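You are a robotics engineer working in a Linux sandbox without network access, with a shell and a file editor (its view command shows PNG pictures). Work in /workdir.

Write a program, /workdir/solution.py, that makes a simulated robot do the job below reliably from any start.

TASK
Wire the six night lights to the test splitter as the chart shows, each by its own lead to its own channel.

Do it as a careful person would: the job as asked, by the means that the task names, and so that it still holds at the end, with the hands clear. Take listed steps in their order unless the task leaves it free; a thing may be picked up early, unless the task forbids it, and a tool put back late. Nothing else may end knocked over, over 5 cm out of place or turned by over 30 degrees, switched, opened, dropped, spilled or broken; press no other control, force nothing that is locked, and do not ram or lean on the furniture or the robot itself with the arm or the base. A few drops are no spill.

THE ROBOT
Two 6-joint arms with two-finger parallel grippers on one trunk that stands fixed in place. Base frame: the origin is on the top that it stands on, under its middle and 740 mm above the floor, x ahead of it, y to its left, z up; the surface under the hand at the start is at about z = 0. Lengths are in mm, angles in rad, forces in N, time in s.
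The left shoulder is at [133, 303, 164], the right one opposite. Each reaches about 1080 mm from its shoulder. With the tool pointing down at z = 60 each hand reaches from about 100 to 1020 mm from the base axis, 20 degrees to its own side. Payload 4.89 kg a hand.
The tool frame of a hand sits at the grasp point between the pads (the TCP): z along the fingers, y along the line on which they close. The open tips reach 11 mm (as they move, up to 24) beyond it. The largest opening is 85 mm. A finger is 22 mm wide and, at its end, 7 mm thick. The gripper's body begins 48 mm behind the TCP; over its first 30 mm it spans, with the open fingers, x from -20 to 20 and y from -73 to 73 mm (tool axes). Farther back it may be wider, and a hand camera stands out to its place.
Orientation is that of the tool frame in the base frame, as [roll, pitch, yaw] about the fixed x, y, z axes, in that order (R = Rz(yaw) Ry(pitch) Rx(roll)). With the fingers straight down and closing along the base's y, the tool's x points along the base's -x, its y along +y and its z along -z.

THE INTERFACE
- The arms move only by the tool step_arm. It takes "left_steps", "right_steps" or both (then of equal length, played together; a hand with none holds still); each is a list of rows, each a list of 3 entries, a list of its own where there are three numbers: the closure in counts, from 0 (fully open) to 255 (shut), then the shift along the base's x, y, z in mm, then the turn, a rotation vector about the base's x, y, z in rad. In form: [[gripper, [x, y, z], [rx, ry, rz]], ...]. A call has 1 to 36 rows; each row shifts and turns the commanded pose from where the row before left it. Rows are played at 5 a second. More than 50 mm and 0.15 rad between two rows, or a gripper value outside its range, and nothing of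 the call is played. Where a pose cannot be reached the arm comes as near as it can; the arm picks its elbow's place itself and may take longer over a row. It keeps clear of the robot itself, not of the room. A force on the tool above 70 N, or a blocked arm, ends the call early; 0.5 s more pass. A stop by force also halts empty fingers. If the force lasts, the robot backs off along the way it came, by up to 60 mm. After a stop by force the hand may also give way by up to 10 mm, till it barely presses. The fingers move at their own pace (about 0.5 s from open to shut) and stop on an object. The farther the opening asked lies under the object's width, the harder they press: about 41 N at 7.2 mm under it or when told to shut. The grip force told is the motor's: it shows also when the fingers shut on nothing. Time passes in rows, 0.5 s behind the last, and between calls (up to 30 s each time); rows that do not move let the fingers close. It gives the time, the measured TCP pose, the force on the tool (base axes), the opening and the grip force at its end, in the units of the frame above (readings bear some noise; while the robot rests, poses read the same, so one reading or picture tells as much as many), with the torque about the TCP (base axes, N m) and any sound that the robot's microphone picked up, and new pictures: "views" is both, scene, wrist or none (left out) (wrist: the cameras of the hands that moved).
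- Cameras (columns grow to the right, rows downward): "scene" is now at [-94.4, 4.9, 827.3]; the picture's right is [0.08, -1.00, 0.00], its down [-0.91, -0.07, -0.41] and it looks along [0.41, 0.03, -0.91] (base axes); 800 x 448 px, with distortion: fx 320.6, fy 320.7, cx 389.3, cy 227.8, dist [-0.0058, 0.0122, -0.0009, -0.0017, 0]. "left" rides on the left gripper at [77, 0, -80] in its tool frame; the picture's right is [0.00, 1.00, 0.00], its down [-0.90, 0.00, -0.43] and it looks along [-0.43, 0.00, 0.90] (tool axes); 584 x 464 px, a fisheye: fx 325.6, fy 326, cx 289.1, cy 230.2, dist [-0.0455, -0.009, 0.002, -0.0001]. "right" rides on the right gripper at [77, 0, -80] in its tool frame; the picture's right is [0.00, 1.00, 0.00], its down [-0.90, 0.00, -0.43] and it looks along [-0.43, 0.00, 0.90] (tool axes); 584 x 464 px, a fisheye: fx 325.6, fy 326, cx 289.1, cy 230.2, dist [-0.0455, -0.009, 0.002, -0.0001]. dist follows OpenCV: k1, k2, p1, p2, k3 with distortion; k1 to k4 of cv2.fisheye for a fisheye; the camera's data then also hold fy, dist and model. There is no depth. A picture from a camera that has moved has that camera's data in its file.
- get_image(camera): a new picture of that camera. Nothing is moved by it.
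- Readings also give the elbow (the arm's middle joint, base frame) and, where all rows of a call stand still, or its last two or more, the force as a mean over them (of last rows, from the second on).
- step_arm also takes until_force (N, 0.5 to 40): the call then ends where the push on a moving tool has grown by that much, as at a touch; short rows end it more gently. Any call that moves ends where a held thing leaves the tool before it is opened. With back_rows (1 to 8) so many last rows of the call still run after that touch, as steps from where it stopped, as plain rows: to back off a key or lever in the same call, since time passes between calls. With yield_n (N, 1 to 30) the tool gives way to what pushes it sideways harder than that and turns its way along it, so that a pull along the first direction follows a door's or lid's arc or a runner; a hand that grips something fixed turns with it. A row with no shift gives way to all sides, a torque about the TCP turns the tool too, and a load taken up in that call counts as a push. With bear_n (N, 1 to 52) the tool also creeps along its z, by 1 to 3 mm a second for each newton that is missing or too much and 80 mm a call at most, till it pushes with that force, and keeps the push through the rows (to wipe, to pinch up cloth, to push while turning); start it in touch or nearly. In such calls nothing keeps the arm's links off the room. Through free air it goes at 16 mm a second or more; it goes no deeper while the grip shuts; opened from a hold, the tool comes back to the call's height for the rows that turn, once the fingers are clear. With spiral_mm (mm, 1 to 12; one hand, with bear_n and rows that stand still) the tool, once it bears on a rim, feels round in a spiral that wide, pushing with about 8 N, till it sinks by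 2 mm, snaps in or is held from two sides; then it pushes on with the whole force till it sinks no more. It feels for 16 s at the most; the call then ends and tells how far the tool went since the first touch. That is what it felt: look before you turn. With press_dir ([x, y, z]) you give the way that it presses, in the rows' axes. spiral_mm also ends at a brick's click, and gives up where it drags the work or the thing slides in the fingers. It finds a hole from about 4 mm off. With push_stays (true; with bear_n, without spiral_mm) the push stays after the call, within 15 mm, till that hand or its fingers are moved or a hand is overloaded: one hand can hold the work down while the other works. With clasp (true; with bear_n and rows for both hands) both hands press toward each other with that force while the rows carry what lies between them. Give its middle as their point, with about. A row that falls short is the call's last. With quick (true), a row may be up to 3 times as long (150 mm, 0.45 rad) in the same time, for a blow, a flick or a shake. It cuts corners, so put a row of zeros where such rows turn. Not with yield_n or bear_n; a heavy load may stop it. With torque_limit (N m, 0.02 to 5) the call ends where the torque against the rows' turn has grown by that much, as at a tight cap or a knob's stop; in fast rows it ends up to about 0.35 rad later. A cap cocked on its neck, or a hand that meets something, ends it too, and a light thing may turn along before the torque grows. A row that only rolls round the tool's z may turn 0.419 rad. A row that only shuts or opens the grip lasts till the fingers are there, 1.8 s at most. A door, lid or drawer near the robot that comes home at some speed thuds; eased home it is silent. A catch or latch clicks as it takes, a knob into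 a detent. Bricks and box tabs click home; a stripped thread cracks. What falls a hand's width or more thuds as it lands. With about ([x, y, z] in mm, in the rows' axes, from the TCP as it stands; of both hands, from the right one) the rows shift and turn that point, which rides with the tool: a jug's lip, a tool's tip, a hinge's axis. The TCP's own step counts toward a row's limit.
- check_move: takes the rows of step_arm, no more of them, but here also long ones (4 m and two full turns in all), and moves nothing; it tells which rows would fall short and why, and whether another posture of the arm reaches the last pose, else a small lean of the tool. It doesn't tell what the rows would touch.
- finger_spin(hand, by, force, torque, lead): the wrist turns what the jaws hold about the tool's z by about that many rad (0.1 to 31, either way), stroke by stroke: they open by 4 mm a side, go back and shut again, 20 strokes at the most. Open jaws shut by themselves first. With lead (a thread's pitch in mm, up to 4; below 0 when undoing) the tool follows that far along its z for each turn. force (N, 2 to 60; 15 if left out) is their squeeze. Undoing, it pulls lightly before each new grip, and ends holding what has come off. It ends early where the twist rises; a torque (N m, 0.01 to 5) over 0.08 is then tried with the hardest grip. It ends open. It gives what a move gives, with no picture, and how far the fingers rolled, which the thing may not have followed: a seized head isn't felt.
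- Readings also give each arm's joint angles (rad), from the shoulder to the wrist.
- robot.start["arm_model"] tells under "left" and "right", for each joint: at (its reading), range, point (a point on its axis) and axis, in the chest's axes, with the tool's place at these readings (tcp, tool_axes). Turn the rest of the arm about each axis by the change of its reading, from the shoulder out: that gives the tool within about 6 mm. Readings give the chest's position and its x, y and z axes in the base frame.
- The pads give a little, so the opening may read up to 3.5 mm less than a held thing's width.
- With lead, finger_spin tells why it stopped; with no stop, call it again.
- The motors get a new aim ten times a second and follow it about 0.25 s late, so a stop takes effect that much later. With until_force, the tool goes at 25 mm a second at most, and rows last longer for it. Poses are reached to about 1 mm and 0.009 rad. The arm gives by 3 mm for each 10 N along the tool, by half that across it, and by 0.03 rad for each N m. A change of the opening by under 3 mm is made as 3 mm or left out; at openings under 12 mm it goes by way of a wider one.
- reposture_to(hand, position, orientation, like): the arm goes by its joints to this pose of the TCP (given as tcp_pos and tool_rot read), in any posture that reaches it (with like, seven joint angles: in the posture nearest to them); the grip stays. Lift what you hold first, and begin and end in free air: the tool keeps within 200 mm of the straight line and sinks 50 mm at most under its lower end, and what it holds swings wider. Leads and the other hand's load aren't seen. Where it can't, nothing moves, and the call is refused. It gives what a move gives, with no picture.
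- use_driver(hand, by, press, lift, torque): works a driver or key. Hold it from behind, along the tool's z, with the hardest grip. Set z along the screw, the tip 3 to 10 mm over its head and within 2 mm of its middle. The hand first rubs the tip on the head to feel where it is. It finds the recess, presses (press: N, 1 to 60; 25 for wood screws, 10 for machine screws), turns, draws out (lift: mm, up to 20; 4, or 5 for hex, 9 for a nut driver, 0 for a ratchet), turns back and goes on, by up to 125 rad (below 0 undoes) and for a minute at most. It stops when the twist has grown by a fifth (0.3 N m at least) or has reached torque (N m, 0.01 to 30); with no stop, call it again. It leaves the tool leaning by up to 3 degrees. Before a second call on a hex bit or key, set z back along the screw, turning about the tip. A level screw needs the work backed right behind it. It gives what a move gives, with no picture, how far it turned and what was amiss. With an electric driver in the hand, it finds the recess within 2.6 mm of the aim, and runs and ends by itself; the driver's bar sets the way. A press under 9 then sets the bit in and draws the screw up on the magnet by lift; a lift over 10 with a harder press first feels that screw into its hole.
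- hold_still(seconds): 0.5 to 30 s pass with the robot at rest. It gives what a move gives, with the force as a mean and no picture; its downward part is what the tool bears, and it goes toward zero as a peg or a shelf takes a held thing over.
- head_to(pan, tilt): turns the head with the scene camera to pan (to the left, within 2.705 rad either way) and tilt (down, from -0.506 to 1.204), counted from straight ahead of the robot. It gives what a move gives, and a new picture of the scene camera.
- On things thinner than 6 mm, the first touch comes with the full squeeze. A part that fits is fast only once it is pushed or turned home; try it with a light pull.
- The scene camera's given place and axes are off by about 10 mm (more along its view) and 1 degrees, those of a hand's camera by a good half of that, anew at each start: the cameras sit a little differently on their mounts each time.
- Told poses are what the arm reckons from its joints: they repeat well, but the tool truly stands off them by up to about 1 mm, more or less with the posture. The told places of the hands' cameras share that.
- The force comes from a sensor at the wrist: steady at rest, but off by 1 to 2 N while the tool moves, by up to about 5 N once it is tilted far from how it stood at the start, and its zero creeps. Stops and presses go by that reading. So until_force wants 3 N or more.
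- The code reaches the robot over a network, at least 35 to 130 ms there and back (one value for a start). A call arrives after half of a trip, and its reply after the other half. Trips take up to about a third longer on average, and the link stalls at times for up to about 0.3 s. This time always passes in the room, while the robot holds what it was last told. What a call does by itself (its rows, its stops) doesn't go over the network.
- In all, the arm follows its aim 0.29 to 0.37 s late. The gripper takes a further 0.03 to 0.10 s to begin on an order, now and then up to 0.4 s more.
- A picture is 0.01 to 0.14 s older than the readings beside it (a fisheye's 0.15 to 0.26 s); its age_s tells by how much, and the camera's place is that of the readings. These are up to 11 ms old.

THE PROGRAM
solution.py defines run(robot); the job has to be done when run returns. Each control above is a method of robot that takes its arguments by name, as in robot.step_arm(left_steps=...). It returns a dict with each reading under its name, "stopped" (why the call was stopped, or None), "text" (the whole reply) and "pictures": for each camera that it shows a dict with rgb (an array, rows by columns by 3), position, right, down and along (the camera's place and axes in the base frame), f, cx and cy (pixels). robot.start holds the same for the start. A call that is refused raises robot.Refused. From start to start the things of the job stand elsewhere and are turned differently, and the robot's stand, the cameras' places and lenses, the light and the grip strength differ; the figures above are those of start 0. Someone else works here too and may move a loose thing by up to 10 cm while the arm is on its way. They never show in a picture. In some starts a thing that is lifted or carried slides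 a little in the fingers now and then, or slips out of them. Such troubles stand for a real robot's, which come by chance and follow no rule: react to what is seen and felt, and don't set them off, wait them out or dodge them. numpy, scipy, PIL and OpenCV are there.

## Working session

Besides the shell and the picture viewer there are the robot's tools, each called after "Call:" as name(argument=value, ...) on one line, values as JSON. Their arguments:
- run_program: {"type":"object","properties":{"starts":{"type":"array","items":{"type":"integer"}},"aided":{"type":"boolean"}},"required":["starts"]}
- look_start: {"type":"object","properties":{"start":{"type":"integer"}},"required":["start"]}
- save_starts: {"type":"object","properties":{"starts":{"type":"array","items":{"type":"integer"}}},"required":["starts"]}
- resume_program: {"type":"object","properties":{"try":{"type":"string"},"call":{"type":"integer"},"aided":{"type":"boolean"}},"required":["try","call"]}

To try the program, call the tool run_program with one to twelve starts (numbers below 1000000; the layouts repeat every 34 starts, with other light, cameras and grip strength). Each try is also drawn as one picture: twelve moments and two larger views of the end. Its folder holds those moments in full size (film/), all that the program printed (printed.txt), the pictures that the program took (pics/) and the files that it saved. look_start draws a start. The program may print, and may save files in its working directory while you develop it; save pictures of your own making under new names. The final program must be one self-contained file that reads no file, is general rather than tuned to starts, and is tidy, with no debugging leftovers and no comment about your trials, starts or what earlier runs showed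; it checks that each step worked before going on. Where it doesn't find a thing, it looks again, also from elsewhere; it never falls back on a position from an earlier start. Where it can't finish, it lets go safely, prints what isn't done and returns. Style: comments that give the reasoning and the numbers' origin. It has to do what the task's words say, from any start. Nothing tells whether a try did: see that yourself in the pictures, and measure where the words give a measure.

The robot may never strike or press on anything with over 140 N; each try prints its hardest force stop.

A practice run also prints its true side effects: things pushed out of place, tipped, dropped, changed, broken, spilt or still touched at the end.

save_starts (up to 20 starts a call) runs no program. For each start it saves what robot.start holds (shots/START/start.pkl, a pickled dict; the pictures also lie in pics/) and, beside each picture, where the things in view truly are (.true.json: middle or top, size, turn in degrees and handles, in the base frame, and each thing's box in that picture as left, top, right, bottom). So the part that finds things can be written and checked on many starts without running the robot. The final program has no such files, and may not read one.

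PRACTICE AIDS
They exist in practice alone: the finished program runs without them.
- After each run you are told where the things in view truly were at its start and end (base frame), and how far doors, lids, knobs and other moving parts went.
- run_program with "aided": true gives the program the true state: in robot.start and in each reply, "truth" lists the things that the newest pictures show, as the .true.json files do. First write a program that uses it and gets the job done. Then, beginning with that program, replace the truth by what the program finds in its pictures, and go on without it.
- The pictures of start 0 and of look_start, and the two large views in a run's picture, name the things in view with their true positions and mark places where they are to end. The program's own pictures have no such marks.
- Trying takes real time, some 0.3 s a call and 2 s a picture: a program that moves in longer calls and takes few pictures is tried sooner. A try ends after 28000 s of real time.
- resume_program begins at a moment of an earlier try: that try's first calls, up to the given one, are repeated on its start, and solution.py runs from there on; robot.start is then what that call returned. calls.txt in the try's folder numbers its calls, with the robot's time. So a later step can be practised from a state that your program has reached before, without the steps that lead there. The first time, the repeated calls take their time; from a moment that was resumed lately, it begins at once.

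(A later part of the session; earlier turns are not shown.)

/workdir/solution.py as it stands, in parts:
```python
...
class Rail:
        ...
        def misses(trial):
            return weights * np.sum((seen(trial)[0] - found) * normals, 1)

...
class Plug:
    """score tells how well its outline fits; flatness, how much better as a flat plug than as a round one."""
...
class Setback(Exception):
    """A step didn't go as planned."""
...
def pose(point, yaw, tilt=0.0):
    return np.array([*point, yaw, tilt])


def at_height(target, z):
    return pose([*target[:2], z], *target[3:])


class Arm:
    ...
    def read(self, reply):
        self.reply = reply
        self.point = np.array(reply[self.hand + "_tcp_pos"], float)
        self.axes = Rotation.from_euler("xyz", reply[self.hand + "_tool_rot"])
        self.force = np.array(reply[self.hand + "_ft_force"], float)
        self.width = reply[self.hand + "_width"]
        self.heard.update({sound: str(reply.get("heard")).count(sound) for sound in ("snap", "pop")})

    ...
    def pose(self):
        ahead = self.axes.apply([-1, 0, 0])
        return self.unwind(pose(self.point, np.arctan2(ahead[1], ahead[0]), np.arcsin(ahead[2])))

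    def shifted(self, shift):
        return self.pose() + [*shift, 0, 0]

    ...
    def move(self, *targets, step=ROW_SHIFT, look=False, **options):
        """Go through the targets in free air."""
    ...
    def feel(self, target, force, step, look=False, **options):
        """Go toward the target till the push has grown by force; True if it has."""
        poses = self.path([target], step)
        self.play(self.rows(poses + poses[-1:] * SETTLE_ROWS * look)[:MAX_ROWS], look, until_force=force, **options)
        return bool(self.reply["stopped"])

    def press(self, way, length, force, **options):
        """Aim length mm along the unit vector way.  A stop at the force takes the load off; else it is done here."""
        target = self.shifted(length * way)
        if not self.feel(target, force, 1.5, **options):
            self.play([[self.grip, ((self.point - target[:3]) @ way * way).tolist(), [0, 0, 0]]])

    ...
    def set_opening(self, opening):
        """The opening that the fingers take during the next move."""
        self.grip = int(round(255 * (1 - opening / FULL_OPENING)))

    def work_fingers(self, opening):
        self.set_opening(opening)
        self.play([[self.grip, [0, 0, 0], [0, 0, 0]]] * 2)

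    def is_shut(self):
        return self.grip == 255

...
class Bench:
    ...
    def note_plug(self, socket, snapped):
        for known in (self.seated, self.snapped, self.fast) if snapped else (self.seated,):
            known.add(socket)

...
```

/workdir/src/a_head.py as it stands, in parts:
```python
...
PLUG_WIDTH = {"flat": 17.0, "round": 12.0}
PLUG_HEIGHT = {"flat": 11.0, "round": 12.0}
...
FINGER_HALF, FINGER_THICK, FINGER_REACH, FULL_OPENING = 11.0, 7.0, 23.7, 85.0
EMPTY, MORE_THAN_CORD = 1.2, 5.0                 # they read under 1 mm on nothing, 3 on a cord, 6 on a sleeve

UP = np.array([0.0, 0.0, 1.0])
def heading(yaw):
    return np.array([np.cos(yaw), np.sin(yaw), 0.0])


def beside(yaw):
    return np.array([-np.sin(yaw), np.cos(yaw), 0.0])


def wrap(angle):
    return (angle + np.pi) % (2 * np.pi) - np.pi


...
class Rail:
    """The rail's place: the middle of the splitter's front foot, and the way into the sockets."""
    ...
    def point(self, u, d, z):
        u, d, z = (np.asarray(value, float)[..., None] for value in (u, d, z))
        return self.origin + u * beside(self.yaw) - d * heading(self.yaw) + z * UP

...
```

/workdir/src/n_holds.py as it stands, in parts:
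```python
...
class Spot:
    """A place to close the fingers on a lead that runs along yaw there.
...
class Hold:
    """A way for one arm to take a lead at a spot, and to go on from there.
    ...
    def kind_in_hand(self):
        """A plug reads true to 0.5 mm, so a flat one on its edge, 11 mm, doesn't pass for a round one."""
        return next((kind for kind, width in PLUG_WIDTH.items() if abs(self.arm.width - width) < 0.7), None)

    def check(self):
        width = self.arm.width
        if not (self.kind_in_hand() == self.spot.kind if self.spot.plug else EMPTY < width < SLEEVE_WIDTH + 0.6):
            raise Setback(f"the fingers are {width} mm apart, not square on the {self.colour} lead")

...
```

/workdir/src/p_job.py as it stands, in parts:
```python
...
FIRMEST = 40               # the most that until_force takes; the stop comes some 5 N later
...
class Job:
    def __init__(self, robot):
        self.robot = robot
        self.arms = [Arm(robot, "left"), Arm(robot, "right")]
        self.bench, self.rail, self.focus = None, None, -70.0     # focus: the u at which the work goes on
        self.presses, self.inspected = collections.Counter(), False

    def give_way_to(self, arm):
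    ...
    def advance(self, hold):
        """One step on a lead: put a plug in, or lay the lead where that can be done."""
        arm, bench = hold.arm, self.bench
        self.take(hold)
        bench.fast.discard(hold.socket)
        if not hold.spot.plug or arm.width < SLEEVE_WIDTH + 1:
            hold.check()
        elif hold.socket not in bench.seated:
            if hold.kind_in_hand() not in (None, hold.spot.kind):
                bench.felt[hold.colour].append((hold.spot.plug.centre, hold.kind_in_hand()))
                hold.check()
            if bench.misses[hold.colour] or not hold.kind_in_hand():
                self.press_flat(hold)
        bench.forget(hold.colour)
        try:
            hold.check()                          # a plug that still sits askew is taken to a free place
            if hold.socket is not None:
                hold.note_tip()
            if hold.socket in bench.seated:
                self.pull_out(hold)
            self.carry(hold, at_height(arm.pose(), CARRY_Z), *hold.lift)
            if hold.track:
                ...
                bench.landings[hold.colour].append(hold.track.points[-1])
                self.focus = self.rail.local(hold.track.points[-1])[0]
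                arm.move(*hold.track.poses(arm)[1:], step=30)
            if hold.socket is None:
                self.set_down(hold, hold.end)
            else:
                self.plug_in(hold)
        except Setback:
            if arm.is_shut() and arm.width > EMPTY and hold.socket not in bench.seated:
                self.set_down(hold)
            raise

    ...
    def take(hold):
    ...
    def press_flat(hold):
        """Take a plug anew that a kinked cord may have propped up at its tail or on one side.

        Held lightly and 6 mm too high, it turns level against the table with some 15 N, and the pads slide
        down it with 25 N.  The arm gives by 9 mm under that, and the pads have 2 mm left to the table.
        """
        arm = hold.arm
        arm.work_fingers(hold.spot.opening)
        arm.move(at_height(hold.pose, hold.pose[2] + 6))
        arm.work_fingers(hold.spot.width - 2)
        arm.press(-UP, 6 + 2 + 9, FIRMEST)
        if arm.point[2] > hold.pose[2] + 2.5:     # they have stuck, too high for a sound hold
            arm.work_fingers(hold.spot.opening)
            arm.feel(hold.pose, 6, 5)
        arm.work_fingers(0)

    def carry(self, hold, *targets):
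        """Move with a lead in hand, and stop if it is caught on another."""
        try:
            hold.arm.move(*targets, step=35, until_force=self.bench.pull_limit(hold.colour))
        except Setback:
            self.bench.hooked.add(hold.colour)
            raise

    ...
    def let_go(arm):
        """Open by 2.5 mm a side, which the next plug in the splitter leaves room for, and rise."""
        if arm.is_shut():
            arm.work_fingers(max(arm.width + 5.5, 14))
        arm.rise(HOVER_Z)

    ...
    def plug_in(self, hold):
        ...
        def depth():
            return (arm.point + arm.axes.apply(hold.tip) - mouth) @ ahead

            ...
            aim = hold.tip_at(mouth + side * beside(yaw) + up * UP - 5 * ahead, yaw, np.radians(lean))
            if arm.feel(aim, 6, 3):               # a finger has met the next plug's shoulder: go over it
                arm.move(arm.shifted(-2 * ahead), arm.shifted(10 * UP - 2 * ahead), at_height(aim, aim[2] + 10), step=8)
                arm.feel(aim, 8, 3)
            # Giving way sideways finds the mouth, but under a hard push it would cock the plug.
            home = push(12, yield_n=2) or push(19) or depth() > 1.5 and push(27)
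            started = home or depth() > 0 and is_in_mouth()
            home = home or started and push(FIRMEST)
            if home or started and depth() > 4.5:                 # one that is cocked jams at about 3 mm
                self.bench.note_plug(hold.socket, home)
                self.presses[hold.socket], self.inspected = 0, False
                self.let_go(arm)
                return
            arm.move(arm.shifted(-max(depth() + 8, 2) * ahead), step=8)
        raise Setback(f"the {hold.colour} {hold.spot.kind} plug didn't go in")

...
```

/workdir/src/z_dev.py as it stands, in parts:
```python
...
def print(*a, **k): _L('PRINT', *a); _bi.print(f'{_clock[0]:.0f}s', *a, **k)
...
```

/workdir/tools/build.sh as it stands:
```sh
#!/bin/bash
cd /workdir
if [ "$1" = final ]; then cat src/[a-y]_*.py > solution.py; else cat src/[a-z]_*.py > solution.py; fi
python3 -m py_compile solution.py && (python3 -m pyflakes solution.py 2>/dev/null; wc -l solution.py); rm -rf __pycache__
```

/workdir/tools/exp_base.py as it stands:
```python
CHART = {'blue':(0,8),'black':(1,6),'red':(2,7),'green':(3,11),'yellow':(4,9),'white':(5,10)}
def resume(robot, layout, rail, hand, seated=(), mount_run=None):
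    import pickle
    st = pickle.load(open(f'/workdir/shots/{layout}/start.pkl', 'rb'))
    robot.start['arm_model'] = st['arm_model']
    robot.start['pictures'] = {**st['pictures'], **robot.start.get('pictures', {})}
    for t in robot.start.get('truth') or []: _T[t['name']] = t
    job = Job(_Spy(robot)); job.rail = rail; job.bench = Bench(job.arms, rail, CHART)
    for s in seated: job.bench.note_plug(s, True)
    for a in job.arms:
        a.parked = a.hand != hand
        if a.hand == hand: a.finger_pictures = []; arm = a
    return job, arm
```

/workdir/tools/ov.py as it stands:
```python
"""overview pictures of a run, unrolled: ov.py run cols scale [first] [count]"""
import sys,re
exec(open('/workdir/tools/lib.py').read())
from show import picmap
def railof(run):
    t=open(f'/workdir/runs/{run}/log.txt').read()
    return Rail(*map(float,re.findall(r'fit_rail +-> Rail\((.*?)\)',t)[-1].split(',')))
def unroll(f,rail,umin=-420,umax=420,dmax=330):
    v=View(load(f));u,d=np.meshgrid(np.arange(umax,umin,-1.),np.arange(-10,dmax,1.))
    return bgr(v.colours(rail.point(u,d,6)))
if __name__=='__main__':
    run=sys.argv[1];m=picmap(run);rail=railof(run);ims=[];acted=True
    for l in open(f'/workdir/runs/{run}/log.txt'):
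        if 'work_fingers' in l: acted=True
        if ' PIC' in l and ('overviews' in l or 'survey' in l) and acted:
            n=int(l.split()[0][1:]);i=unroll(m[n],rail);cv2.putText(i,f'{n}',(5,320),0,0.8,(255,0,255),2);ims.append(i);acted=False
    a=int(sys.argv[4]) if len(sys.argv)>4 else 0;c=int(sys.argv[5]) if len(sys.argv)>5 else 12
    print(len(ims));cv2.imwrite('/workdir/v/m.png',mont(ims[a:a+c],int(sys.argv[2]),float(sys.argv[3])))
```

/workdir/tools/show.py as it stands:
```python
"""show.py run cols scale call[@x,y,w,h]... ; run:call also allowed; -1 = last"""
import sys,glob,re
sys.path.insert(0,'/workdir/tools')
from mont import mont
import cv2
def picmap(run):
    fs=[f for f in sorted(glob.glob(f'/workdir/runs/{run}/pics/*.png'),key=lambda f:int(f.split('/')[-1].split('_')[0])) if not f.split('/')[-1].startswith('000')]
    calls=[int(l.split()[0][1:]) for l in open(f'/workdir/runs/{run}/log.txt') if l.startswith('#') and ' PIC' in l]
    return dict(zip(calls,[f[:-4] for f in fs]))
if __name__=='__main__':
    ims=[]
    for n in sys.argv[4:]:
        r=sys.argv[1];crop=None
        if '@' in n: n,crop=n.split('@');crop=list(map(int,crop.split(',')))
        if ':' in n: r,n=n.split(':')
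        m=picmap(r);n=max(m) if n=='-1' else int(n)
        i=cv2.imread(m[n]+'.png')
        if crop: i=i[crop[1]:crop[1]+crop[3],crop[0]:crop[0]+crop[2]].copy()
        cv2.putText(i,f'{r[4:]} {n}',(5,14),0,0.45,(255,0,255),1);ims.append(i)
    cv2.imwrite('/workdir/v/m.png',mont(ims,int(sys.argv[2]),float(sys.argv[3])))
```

```bash
cd /workdir; python3 tools/sum.py 019_start38 500 1100 | cut -c1-280; python3 - <<'E'
import re,glob,collections
H=collections.defaultdict(collections.Counter)
for f in glob.glob('runs/01[2-9]*/log.txt'):
    plan=''
    for l in open(f):
        if '= plan' in l: plan=l.split('-> ',1)[1].split()
        m=re.search(r' w([\d.]+)',l)
        if l.startswith('#') and m and 'press_home' not in l and plan:
            if 'work_fingers<take' in l: H[plan[2]][float(m.group(1))]+=1
            elif 'move<carry' in l: H['carry '+plan[2][:5]][float(m.group(1))]+=1
for k,v in H.items(): print(k,sorted(v.items()))
E
```

```text
    534s #182 534.4s feel<press<push<push<plug_in r [375.  433.7  55.3] F[-2.9  0.2 -0.2] w16.8 uf27 STOP HEARD snap tip[8.97 0.1  0.3 ] rot[-0.1  1.2  0.2]
#195 550s L2 <right yellow round ->9 at [223.3 193.1  25.5] yaw -72 tilt 0 c 0.0> w11.5 inhand[-3.1 -0.4 19.6] tilt90 |12:6.9 |19:9.7*
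#223 598s L2 <right white cord-round ->None at [230.7 398.2  22.7] yaw 112 tilt 0 c 35.0> w2.8
#246 637s L3 <right white cord-round ->None at [231.2 372.4  22.7] yaw 96 tilt 0 c 34.2> w1.2
    637s PRINT Trying again: the fingers are 1.2 mm apart, not square on the white lead.
#264 661s L2 <right white cord-round ->None at [237.5 310.2  22.7] yaw 82 tilt 0 c 38.9> w2.8
#282 696s L2 <left red flat ->2 at [ 54.3 723.3  25.5] yaw 84 tilt 0 c 0.0 land [242. 767.] tc2.0> w17.2 inhand[-3.1  0.1 19.4] tilt90 |12:0.8 |19:7.0 |27:9.1*
#303 756s L2 <left red round ->7 at [222.1 739.8  25.5] yaw 75 tilt 0 c 0.0> w11.5 inhand[-3.2  0.5 19.8] tilt90 |12:10.3*
#334 822s L3 <left white cord-round ->None at [219.3 262.7  24.1] yaw 97 tilt 12 c 37.7> w2.0
#353 870s L3 <left white round ->10 at [211.2 689.8  25.5] yaw -92 tilt 0 c 12.0 land [ 19. 149.] tc4.5> w12.0 inhand[-3.6 -0.2 19.8] tilt90 ~wz25.8/20.5 ~wz30.9/10.8 ~Pz29.5/11.2S ~wz29.5/20.0 ~fz24.9/20.0 ~wz24.7/12.0 |12:10.4*
#382 974s L2 <right white flat ->5 at [ 49.5 163.7  25.5] yaw -147 tilt 0 c 0.0> w16.8 inhand[-2.8  0.7 19.4] tilt90 ~wz25.3/24.8 ~wz31.8/17.2 ~Pz25./16.8 ~wz25.4/16.8 |12:1.5 |19:7.9*
    1032s PRINT All six lights are wired.
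flat [(10.8, 9), (11.0, 1), (11.2, 6), (11.3, 1), (11.5, 2), (16.6, 5), (16.7, 23), (16.8, 156), (16.9, 22), (17.0, 4), (17.1, 28), (17.2, 78), (17.3, 16), (17.5, 1), (17.9, 1), (18.5, 1), (18.8, 2), (19.2, 3), (19.4, 1), (19.5, 2), (20.0, 2)]
carry flat [(10.6, 1), (10.8, 12), (11.2, 3), (11.5, 1), (12.0, 1), (16.7, 16), (16.8, 127), (16.9, 19), (17.1, 53), (17.2, 132), (17.3, 17), (17.5, 3), (18.5, 1), (19.2, 2), (19.4, 1), (19.5, 2), (20.0, 2)]
round [(10.8, 2), (11.2, 1), (11.5, 48), (11.6, 47), (11.7, 6), (11.8, 11), (11.9, 55), (12.0, 95), (12.1, 35), (12.2, 20), (17.2, 1)]
carry round [(10.8, 3), (11.5, 68), (11.6, 59), (11.7, 8), (11.8, 11), (11.9, 70), (12.0, 103), (12.1, 18), (12.2, 19)]
cord-round [(1.2, 1), (1.6, 1), (2.0, 3), (2.3, 1), (2.4, 1), (2.6, 1), (2.7, 1), (2.8, 4), (2.9, 1), (5.6, 1)]
carry cord- [(1.2, 1), (1.6, 4), (2.0, 6), (2.3, 4), (2.4, 7), (2.5, 2), (2.6, 2), (2.7, 4), (2.8, 4), (5.6, 1), (6.8, 2)]
cord-flat [(1.6, 2), (2.4, 1), (2.7, 1), (6.8, 1)]
cord [(0.8, 1), (1.2, 1), (1.3, 1), (1.5, 2), (1.9, 1), (2.0, 2), (2.1, 1), (2.2, 1), (2.3, 2), (2.4, 5), (2.8, 1), (2.9, 1), (3.0, 1), (6.0, 1), (6.1, 1), (6.8, 1), (7.2, 1), (10.8, 1)]
```

```bash
cd /workdir; grep ' PIC' runs/019_start38/log.txt | awk '{print $1}' | tr '\n' ' '; echo; awk '/^#213 /,/^#350 /' runs/019_start38/log.txt | grep -E 'plan|next_lead|PRINT|find_plugs.*white|set_down' | cut -c1-220
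```

```text
#3 #5 #7 #10 #16 #21 #26 #30 #31 #39 #41 #45 #50 #54 #62 #66 #71 #74 #81 #85 #90 #94 #102 #106 #109 #114 #122 #126 #131 #134 #141 #145 #150 #153 #160 #165 #169 #174 #178 #186 #190 #195 #198 #205 #218 #223 #232 #237 #241 #246 #250 #258 #264 #272 #277 #282 #286 #294 #298 #303 #306 #312 #319 #329 #334 #342 #344 #348 #353 #365 #371 #377 #382 #391 #398 #401 #403 
#213 check can_reach<find_way<plan<close_in (row 26: the arm would meet the other arm;
#214 check can_reach<find_way<plan<close_in (row 26: the arm would meet the other arm;
   = plan  -> <right white cord-round ->None at [230.3 397.9  22.7] yaw 112 tilt 0 open 14.0 shift 0.0 cost 35.0>
   = find_plugs  -> [<white flat [188. 502.] 80 s0.63 err[1.3,1.6,4] z6> <white round [227. 493.] 76 s0.69 err[2.6,1.2,0] z6>]
   = plan  -> <right white cord-round ->None at [230.7 398.2  22.7] yaw 112 tilt 0 open 14.0 shift 0.0 cost 35.0>
#225 607.6s move<carry<set_down r [228.6 287.6  84. ] F[ 2.8  0.9 -0.8] w2.8 uf6 STOP
#226 610.1s move<set_down r [227.8 397.4  80.9] F[-0.9 -0.4 -0.6] w2.8
#227 611.3s move<set_down r [230.5 398.7  42.1] F[-0.7  0.1  0.5] w2.8
#228 613.0s feel<set_down r [231.6 398.6  27.7] F[-1.   0.9  1.1] w2.8 uf5 STOP
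#229 614.4s work_fingers<let_go<set_down r [231.6 398.7  27.7] F[-1.3  0.9  2.3] w13.2
#230 615.7s move<rise<let_go<set_down r [231.4 398.3 109.8] F[-0.6  0.4 -1. ] w13.5
   = find_plugs  -> [<white flat [186. 477.] 76 s0.76 err[1.3,2.3,3] z6> <white round [293. 420.] 7 s0.76 err[0.9,2.3,-4] z7>]
   = next_lead  -> white
#233 check can_reach<find_way<plan<close_in (row 8: the arm would meet the other arm;
   = plan  -> <right white round ->10 at [287.5 419.7  25.5] yaw 7 tilt 0 open 20.0 shift -6.0 cost 13.3 land [  1. 122.] tc5.6>
   = find_plugs  -> [<white flat [187. 476.] 75 s0.78 err[1.1,1.1,2] z6> <white round [295. 418.] 10 s0.66 err[1.9,-0.6,-1] z7>]
   = plan  -> <right white cord-round ->None at [232.8 365.6  22.7] yaw 96 tilt 0 open 14.0 shift 0.0 cost 34.3>
   = find_plugs  -> [<white flat [186. 476.] 77 s0.62 err[0.8,2.3,4] z6> <white round [294. 421.] 7 s0.58 err[1.9,2.5,-4] z7>]
   = plan  -> <right white cord-round ->None at [231.2 372.4  22.7] yaw 96 tilt 0 open 14.0 shift 0.0 cost 34.2>
PRINT Trying again: the fingers are 1.2 mm apart, not square on the white lead.
   = find_plugs  -> [<white flat [186. 477.] 76 s0.76 err[1.3,2.4,2] z6> <white round [294. 418.] 12 s0.79 err[0.0,0.9,1] z6>]
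   = next_lead  -> white
#251 check can_reach<find_way<plan<close_in (row 8: the arm would meet the other arm;
#252 check can_reach<find_way<plan<close_in (row 10: the arm would meet the other arm;
#253 check can_reach<find_way<plan<close_in (row 12: the arm would meet the other arm;
#254 check can_reach<find_way<plan<close_in (row 8: the arm would meet the other arm;
   = plan  -> <right white cord-round ->None at [237.3 313.   22.7] yaw 87 tilt 0 open 14.0 shift 0.0 cost 36.2>
   = find_plugs  -> [<white round [187. 476.] 73 s0.59 err[-94.1,78.6,62] z6>]
#259 check can_reach<find_way<plan<close_in (row 5: the arm would meet the robot's body;
   = plan  -> <right white cord-round ->None at [237.5 310.2  22.7] yaw 82 tilt 0 open 14.0 shift 0.0 cost 38.9>
#266 669.5s move<carry<set_down r [223.1 204.2  80.2] F[-1.3  0.3  0.1] w2.8 uf12
#267 670.6s move<set_down r [223.1 204.9  42.5] F[-1.2 -0.1  0.4] w2.8
#268 672.5s feel<set_down r [223.3 205.2  24.2] F[-0.8  0.1  0.8] w2.8 uf5 STOP
#269 673.8s work_fingers<let_go<set_down r [223.3 205.1  24.4] F[-0.9  0.1  1.1] w14.0
#270 675.2s move<rise<let_go<set_down r [223.3 204.7 109.9] F[-1.   0.5 -1.3] w14.0
   = find_plugs  -> [<white flat [206. 391.] 66 s0.76 err[1.0,1.3,0] z8> <white round [275. 334.] 21 s0.74 err[1.8,1.0,-2] z6>]
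   = next_lead  -> red
#273 684.6s move<park<give_way_to<find_way<plan r [ 448.9 -645.3  379.7] F[-0.8  0.1  0.8] w84.8
   = plan  -> <left red flat ->2 at [ 54.2 723.6  25.5] yaw 85 tilt 0 open 25.0 shift -2.5 cost 2.0 land [242. 767.] tc2.0>
   = plan  -> <left red flat ->2 at [ 54.3 723.3  25.5] yaw 84 tilt 0 open 25.0 shift -2.5 cost 0.0 land [242. 767.] tc2.0>
   = find_plugs  -> [<white flat [207. 388.] -109 s0.67 err[-2.1,-0.4,-175] z8> <white round [274. 333.] 25 s0.62 err[0.5,0.6,2] z6>]
   = next_lead  -> red
   = plan  -> <left red round ->7 at [220.9 739.7  25.5] yaw 75 tilt 0 open 20.0 shift -2.5 cost 0.0>
   = plan  -> <left red round ->7 at [222.1 739.8  25.5] yaw 75 tilt 0 open 20.0 shift -2.5 cost 0.0>
   = find_plugs  -> [<white flat [207. 389.] -109 s0.67 err[-1.1,-0.1,-175] z8> <white round [275. 333.] 24 s0.62 err[1.0,0.7,1] z6>]
   = next_lead  -> white
#313 784.9s move<park<give_way_to<find_way<plan l [-284.9  708.9  380.3] F[-0.4 -0.1  0. ] w85.2
#314 check can_reach<find_way<plan<close_in (row 18: the arm would meet the other arm;
#315 check can_reach<find_way<plan<close_in (row 18: the arm would meet the robot's body;
   = plan  -> <left white round ->None at [276.4 333.8  26.9] yaw 24 tilt -12 open 20.0 shift -2.5 cost 14.4 land [-13. 572.] tc26.4>
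   = find_plugs  -> [<white flat [206. 390.] 68 s0.65 err[-0.5,1.0,2] z8> <white round [275. 332.] 22 s0.77 err[1.3,-0.2,-1] z6>]
#320 803.0s move<park<give_way_to<find_way<plan l [-284.   708.6  380.2] F[-0.1  0.1  0.7] w85.2
#321 check can_reach<find_way<plan<close_in (row 27: the arm would meet the other arm;
#322 check can_reach<find_way<plan<close_in (row 26: the arm would meet the other arm;
#323 check can_reach<find_way<plan<close_in (row 26: the arm would meet the other arm;
#324 check can_reach<find_way<plan<close_in (row 27: the arm would meet the other arm;
   = plan  -> <left white cord-round ->None at [218.5 262.2  24.1] yaw 99 tilt 12 open 14.0 shift 0.0 cost 35.8>
   = find_plugs  -> [<white round [206. 395.] 69 s0.58 err[-38.5,84.6,46] z6>]
   = plan  -> <left white cord-round ->None at [219.3 262.7  24.1] yaw 97 tilt 12 open 14.0 shift 0.0 cost 37.7>
#336 847.2s move<carry<set_down l [194.  754.2  80.3] F[ 0.5 -0.4  0.6] w2.0 uf15
#337 848.3s move<set_down l [194.1 754.9  43.9] F[-0.1  0.1  1. ] w2.0
#338 850.2s feel<set_down l [193.4 754.7  25.7] F[-0.4  1.3  1.7] w2.0 uf5 STOP
#339 851.5s work_fingers<let_go<set_down l [193.4 754.6  25.9] F[0.2 0.1 2.3] w14.0
#340 852.9s move<rise<let_go<set_down l [193.3 754.6 110. ] F[0.  0.2 0.2] w14.0
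   = find_plugs  -> [<white round [210. 691.] -92 s0.61 err[-4.0,-1.7,1] z6>]
   = next_lead  -> white
   = plan  -> <left white round ->10 at [209.7 693.5  25.5] yaw -92 tilt 0 open 20.0 shift -2.5 cost 12.0 land [ 19. 149.] tc4.5>
   = find_plugs  -> [<white round [211. 687.] -92 s0.83 err[-0.4,0.1,1] z6>]
   = plan  -> <left white round ->10 at [211.2 689.8  25.5] yaw -92 tilt 0 open 20.0 shift -2.5 cost 12.0 land [ 19. 149.] tc4.5>
   = find_plugs  -> [<white flat [ 48. 162.] -148 s0.78 err[-0.4,0.1,179] z6>]
   = next_lead  -> white
#372 958.0s move<park<give_way_to<find_way<plan l [-284.9  709.2  380.4] F[-0.2  0.3  0.2] w85.2
   = plan  -> <right white flat ->5 at [ 49.7 163.2  25.5] yaw -148 tilt 0 open 25.0 shift -2.5 cost 2.0>
   = find_plugs  -> [<white flat [ 47. 162.] -147 s0.81 err[-0.3,0.6,-180] z6>]
   = plan  -> <right white flat ->5 at [ 49.5 163.7  25.5] yaw -147 tilt 0 open 25.0 shift -2.5 cost 0.0>
PRINT All six lights are wired.
```

```bash
cd /workdir; python3 - <<'E'
def sub(f,a,b):
    s=open(f).read(); assert s.count(a)==1,(f,a,s.count(a)); open(f,'w').write(s.replace(a,b))
sub('src/a_head.py',"EMPTY, MORE_THAN_CORD = 1.2, 5.0                 # they read under 1 mm on nothing, 3 on a cord, 6 on a sleeve",
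 "EMPTY, MORE_THAN_CORD = 0.9, 5.0                 # they read 0 on nothing, 1 to 3 mm on a cord, 6 on a sleeve")
sub('src/n_holds.py','''        """A plug reads true to 0.5 mm, so a flat one on its edge, 11 mm, doesn't pass for a round one."""
        return next((kind for kind, width in PLUG_WIDTH.items() if abs(self.arm.width - width) < 0.7), None)
''','''        """A plug reads true to 0.5 mm, so a flat one on its edge, 11 mm, doesn't pass for a round one."""
        widths = {**PLUG_WIDTH, "on edge": PLUG_HEIGHT["flat"]}
        return next((kind for kind, width in widths.items() if abs(self.arm.width - width) < 0.55), None)
''')
sub('src/p_job.py','''            if hold.kind_in_hand() not in (None, hold.spot.kind):
                bench.felt[hold.colour].append((hold.spot.plug.centre, hold.kind_in_hand()))
                hold.check()
            if bench.misses[hold.colour] or not hold.kind_in_hand():
                self.press_flat(hold)
''','''            felt = hold.kind_in_hand()
            if felt not in (None, hold.spot.kind):
                bench.felt[hold.colour].append((hold.spot.plug.centre, "round" if felt == "round" else "flat"))
                if felt == "on edge":
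                    self.topple(hold)
                raise Setback(f"the {hold.colour} plug in the fingers is {felt}")
            if bench.misses[hold.colour] or not felt:
                self.press_flat(hold)
''')
sub('src/p_job.py','''            if arm.is_shut() and arm.width > EMPTY and hold.socket not in bench.seated:''','''            if arm.is_shut() and hold.socket not in bench.seated:''')
sub('src/p_job.py','''        Held lightly and 6 mm too high, it turns level against the table with some 15 N, and the pads slide
        down it with 25 N.  The arm gives by 9 mm under that, and the pads have 2 mm left to the table.
        """
        arm = hold.arm
        arm.work_fingers(hold.spot.opening)
        arm.move(at_height(hold.pose, hold.pose[2] + 6))
        arm.work_fingers(hold.spot.width - 2)
        arm.press(-UP, 6 + 2 + 9, FIRMEST)
''','''        Held lightly and too high, it turns level against the table with some 15 N, and the pads slide
        down it with 25 N.  The arm gives by 9 mm under that, and the pads have 2 mm left to the table.
        On a round plug they must begin below its axis, or they wedge on it.
        """
        arm, extra = hold.arm, 6 if hold.spot.kind == "flat" else 3
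        arm.work_fingers(hold.spot.opening)
        arm.move(at_height(hold.pose, hold.pose[2] + extra))
        arm.work_fingers(hold.spot.width - 2)
        arm.press(-UP, extra + 2 + 9, FIRMEST)
''')
sub('src/p_job.py','''    def carry(self, hold, *targets):''','''    def topple(self, hold):
        """Brush the top of a flat plug that stands on its edge.  A twisted cord lets it fall to one side only."""
        arm, side = hold.arm, (-1) ** len(self.bench.misses[hold.colour])
        arm.work_fingers(arm.width + 8)
        arm.move(arm.shifted(12 * UP))
        arm.feel(arm.shifted(20 * side * beside(hold.spot.yaw)), 5, 4)

    def carry(self, hold, *targets):''')
sub('src/p_job.py','''            if home or started and depth() > 4.5:                 # one that is cocked jams at about 3 mm
                self.bench.note_plug(hold.socket, home)
                self.presses[hold.socket], self.inspected = 0, False
                self.let_go(arm)
                return
            arm.move(arm.shifted(-max(depth() + 8, 2) * ahead), step=8)
''','''            # A plug that misses or is cocked stops the hand within 3 mm.  If the hand went on without a snap,
            # the plug has turned in the fingers; if it does so twice, the pads slide before it is home.
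            slipped = depth() > 4.5
            if home or started and slipped and hold.socket in self.slips:
                self.bench.note_plug(hold.socket, home)
                self.presses[hold.socket], self.inspected = 0, False
                self.let_go(arm)
                return
            arm.move(arm.shifted(-max(depth() + 8, 2) * ahead), step=8)
            if slipped:
                self.slips.add(hold.socket)
                break
''')
sub('src/p_job.py','''        self.presses, self.inspected = collections.Counter(), False
''','''        self.slips, self.presses, self.inspected = set(), collections.Counter(), False
''')
E
tools/build.sh; awk 'length>120' solution.py | head -3 | cut -c1-80; python3 tools/mock.py 1 | tail -3
cat > tools/exp_round.py <<'E'

def run(robot):
    job, arm = resume(robot, 30, Rail(443.43,131.25,0.00042), 'left', ())
    arm.grip = 255; job.let_go(arm)
    for name in ['yellow round plug', 'white round plug'] * 3:
        arm.set_opening(85); arm.move(pose([230, 0, 200], 1.5), look=True)
        t = _T[name]; yaw = np.radians(t['yaw'] - 90); yaw += np.pi * (abs(wrap(yaw - 1.5)) > 1.57)
        plug = Plug('round', np.array([*t['centre'][:2], 6.0]), yaw)
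        hold = Hold(arm, name.split()[0], Spot('round', plug, plug.centre - 2.5 * heading(yaw), yaw, 4, 0), 0.0)
        arm.move(hold.hover); job.take(hold); job.press_flat(hold); print(arm.width, arm.point[2]); job.let_go(arm)
E
cat src/[a-z]_*.py tools/exp_base.py tools/exp_round.py > solution.py
```

```text
1615 solution.py
    if isinstance(x, Hold): return f"<{x.arm.hand} {x.colour} {x.spot.kind if x.
            d = x.centre - t['centre']; y = np.radians(t['yaw'] - 90); e = f" er
            if _MODE == 'weak' and 'push' in names and 'plug_in' in names and k.
 take left white flat False 5 0.0 2
29 0.0 {0, 3, 4, 6, 7, 8, 9, 10, 11} {0, 3, 4}
Not done: the blue lead's round plug, the black lead's flat plug, the black lead's round plug, the red lead's flat plug, the red lead's round plug, the green lead's round plug, the yellow lead's round plug, the white lead's flat plug, the white lead's round plug.
```

Call:
resume_program(try="019_start64", call=227, aided=true)

```text
start 64: the program ran to its end; ended at 740 s after 80 calls; force stops 0; side effects: none; picture: runs/023_start64/film.png
truly, at the start (base frame, mm): black lead middle [342.0, 25.0, 2.0]; black flat plug middle [325.0, 123.0, 6.0], turned -177.0 degrees; black round plug middle [365.0, 126.0, 6.0], turned -177.0 degrees; red lead middle [275.0, 261.0, 4.0]; red flat plug middle [237.0, 370.0, 6.0], turned -170.0 degrees; red round plug middle [271.0, 379.0, 6.0], turned -176.0 degrees; blue lead middle [365.0, -166.0, 2.0]; blue flat plug middle [342.0, -52.0, 6.0], turned -178.0 degrees; blue round plug middle [382.0, -51.0, 6.0], turned -178.0 degrees; yellow lead middle [257.0, -183.0, 2.0]; yellow flat plug middle [223.0, -71.0, 6.0], turned -173.0 degrees; yellow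 round plug middle [263.0, -66.0, 6.0], turned -173.0 degrees; white lead middle [256.0, 2.0, 4.0]; white flat plug middle [208.0, 87.0, 6.0], turned 174.0 degrees; white round plug middle [248.0, 83.0, 6.0], turned 174.0 degrees; green lead middle [289.0, 269.0, 4.0]
truly, at the end (base frame, mm): black lead middle [365.0, 330.0, 14.0]; black flat plug middle [431.0, 176.0, 33.0], turned 91.0 degrees; red lead middle [11.0, -52.0, 16.0]; red flat plug middle [115.0, -47.0, 9.0], turned 68.0 degrees; red round plug middle [129.0, -16.0, 6.0], turned 108.0 degrees; blue lead middle [319.0, 249.0, 22.0]; blue round plug middle [431.0, 282.0, 33.0], turned -90.0 degrees; yellow lead middle [257.0, -184.0, 2.0]; yellow flat plug middle [223.0, -72.0, 6.0], turned -173.0 degrees; yellow round plug middle [263.0, -67.0, 6.0], turned -173.0 degrees; white lead middle [256.0, 4.0, 3.0]; white flat plug middle [210.0, 87.0, 6.0], turned 171.0 degrees; white round plug middle [255.0, 92.0, 6.0], turned 170.0 degrees; green lead middle [386.0, -49.0, 29.0]; green flat plug middle [431.0, 114.0, 33.0], turned -87.0 degrees; green round plug middle [431.0, -208.0, 34.0], turned -91.0 degrees
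636s 11.5 24.0
656s 11.5 24.0
676s 11.5 23.7
697s 11.5 24.0
717s 11.5 23.8
737s 11.5 24.0
```

```bash
cd /workdir; grep -E 'press_flat' runs/023_start64/log.txt | cut -c1-150
```

```text
#8 627.2s work_fingers<press_flat l [263.4 -69.7  25. ] F[ 0.4 -0.3  0. ] w20.5
#9 628.2s move<press_flat l [263.1 -69.   29. ] F[ 0.3 -0.3 -0.4] w20.5
#10 629.8s work_fingers<press_flat l [263.2 -69.2  29. ] F[ 0.3 -0.3 -0.7] w11.5
#11 633.3s feel<press<press_flat l [264.4 -70.2  23.5] F[-2.3  1.3 23.1] w11.5 uf40
#12 634.3s press<press_flat l [263.7 -69.3  24. ] F[ 0.5 -1.1  0.6] w11.5
#13 635.7s work_fingers<press_flat l [263.6 -69.2  24. ] F[ 0.3 -0.7 -0.1] w11.5
#21 648.1s work_fingers<press_flat l [252.3  88.5  25.8] F[ 0.8 -0.2  0.3] w20.5
#22 649.1s move<press_flat l [252.8  89.2  28.3] F[ 0.6 -0.6 -0.7] w20.5
#23 650.7s work_fingers<press_flat l [252.8  89.2  28.4] F[ 0.5 -0.5 -0.5] w11.5
#24 653.5s feel<press<press_flat l [253.2  88.5  23.9] F[-4.5  1.8 27. ] w11.5 uf40
#25 654.5s press<press_flat l [253.1  89.5  24. ] F[ 0.6 -0.9 -0.1] w11.5
#26 655.8s work_fingers<press_flat l [253.   89.6  24. ] F[ 0.1 -0.5 -0.6] w11.5
#34 668.0s work_fingers<press_flat l [263.5 -69.6  25.5] F[ 0.2 -0.3  0.2] w20.5
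#35 669.0s move<press_flat l [263.4 -69.4  28.5] F[ 0.  -0.2 -0.5] w20.5
#36 670.6s work_fingers<press_flat l [263.4 -69.4  28.5] F[ 0.5 -0.1 -0.3] w11.5
#37 674.1s feel<press<press_flat l [264.2 -70.   23.5] F[ 0.8  3.3 22.5] w11.5 uf40
#38 675.1s press<press_flat l [262.7 -69.8  23.7] F[ 1.1 -0.6  0.7] w11.5
#39 676.3s work_fingers<press_flat l [262.7 -69.8  23.7] F[ 0.5 -0.4 -0.1] w11.5
#47 688.8s work_fingers<press_flat l [254.1  88.   25.2] F[ 0.2 -0.1 -0.3] w20.5
#48 689.8s move<press_flat l [252.8  88.7  28.3] F[ 0.8 -0.5 -0.7] w20.5
#49 691.4s work_fingers<press_flat l [253.1  88.8  28.4] F[ 0.5 -0.8 -0.5] w11.5
#50 694.9s feel<press<press_flat l [253.4  88.   23.9] F[-3.9  1.5 25.2] w11.5 uf40
#51 695.9s press<press_flat l [253.4  89.   24. ] F[ 0.3 -0.5  0.4] w11.5
#52 697.1s work_fingers<press_flat l [253.4  89.   24. ] F[ 0.1 -0.2 -0.2] w11.5
#60 709.2s work_fingers<press_flat l [263.1 -69.7  25.3] F[ 0.7  0.1 -0.1] w20.5
#61 710.2s move<press_flat l [263.9 -69.3  28.7] F[ 0.9  0.1 -0.2] w20.5
#62 711.8s work_fingers<press_flat l [263.8 -69.4  28.8] F[ 1.1 -0.1 -0.3] w11.5
#63 714.6s feel<press<press_flat l [264.4 -70.4  23.6] F[-2.1  1.6 22.6] w11.5 uf40
#64 715.6s press<press_flat l [264.  -69.5  23.8] F[ 0.6 -0.8  0.7] w11.5
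#65 717.0s work_fingers<press_flat l [263.9 -69.5  23.8] F[ 0.2 -0.2 -0.1] w11.5
#73 729.4s work_fingers<press_flat l [253.6  89.5  25.6] F[ 0.8 -0.5 -0.2] w20.5
#74 730.4s move<press_flat l [253.4  89.5  28.6] F[ 0.8 -0.7 -0.8] w20.5
#75 732.0s work_fingers<press_flat l [253.5  89.5  28.6] F[ 0.7 -0.7 -0.7] w11.5
#76 734.8s feel<press<press_flat l [253.8  89.3  23.9] F[-3.4  1.1 25.2] w11.5 uf40
#77 735.8s press<press_flat l [253.6  90.1  24. ] F[ 1.1 -0.7  0.1] w11.5
#78 737.0s work_fingers<press_flat l [253.6  90.2  24. ] F[ 0.8 -0.4  0.1] w11.5
```

```bash
cd /workdir; cat tools/mock.py | head -70; for s in 1 2 3; do python3 tools/mock.py $s | tail -2 | cut -c1-200; done
```

```text
"""kinematic mock to exercise the code paths offline"""
exec(open('/workdir/tools/lib.py').read())
from show import picmap
from ov import railof
import random,sys
run_='014_start30';m=picmap(run_);t=open(f'/workdir/runs/{run_}/log.txt').read()
n=[int(l.split()[0][1:]) for l in t.splitlines() if ' PIC' in l and 'survey' in l][0]
pic=load(m[n]);h=m[n].split('_')[-1];mt=mount(run_,h);rail=railof(run_)
st=pickle.load(open('/workdir/shots/30/start.pkl','rb'))
random.seed(int(sys.argv[1]))
class R:
    start=st
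    class Refused(Exception): pass
    s=dict(st);want=12
    def check_move(self,**k): return {'text':''}
    def step_arm(self,views=None,until_force=None,yield_n=None,**k):
        (hand,rows),=k.items();hand=hand[:-6];assert 0<len(rows)<=36
        p=np.array(self.s[hand+'_tcp_pos'],float);a=Rotation.from_euler('xyz',self.s[hand+'_tool_rot'])
        for g,d,r in rows:
            assert norm(np.array(d))<=50 and norm(np.array(r))<=0.15,(d,r)
            if until_force and until_force>=12 and norm(np.array(d))<1.6: continue
            p+=d;a=Rotation.from_rotvec(r)*a
        w=self.want if g==255 else 85*(1-g/255)
        stop='x' if until_force and random.random()<0.08 else None
        self.s=dict(self.s,**{hand+'_tcp_pos':p,hand+'_tool_rot':a.as_euler('xyz'),hand+'_width':w,'stopped':stop,'pictures':{hand:pic},
          'heard':'snap' if until_force and until_force>18 and random.random()<.3 else 'pop' if random.random()<.004 else None})
        return self.s
r=R();job=Job(r);job.rail=rail
job.bench=Bench(job.arms,rail,{'blue':(0,8),'black':(1,6),'red':(2,7),'green':(3,11),'yellow':(4,9),'white':(5,10)})
V=View(pic,mt);pt,ax=toolpose(pic);Arm.view=lambda s:V;Arm.finger_tips=lambda s:pt+ax.apply([[11,43,11],[11,-43,11]])
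_t=Job.take
def take(hold):
    r.want=random.choice([hold.spot.width if hold.spot.plug else random.choice([2,7])]*5+[0,19]);print(' take',hold.arm.hand,hold.colour,hold.spot.kind,bool(hold.spot.plug),hold.socket,round(hold.cost,1),r.want);_t(hold)
Job.take=staticmethod(take)
for i in range(30):
    t0=time.process_time()
    try:
        if not job.step(): break
    except Setback as e: print('again',e);job.free_hands()
    print(i,round(time.process_time()-t0,1),job.bench.seated,job.bench.fast)
job.report()
29 0.0 {0, 3, 4, 6, 7, 8, 9, 10, 11} {0, 3, 4}
Not done: the blue lead's round plug, the black lead's flat plug, the black lead's round plug, the red lead's flat plug, the red lead's round plug, the green lead's round plug, the yellow lead's round
29 1.1 {0, 1, 3, 4, 5, 6, 7, 9, 10, 11} set()
Not done: the blue lead's flat plug, the blue lead's round plug, the black lead's flat plug, the black lead's round plug, the red lead's flat plug, the red lead's round plug, the green lead's flat plu
29 0.0 {0, 1, 2, 3, 4, 11} {0, 1, 2, 3, 4, 11}
Not done: the blue lead's round plug, the black lead's round plug, the red lead's round plug, the yellow lead's round plug, the white lead's flat plug, the white lead's round plug.
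```

```bash
cd /workdir; tools/build.sh
```

```text
1615 solution.py
```

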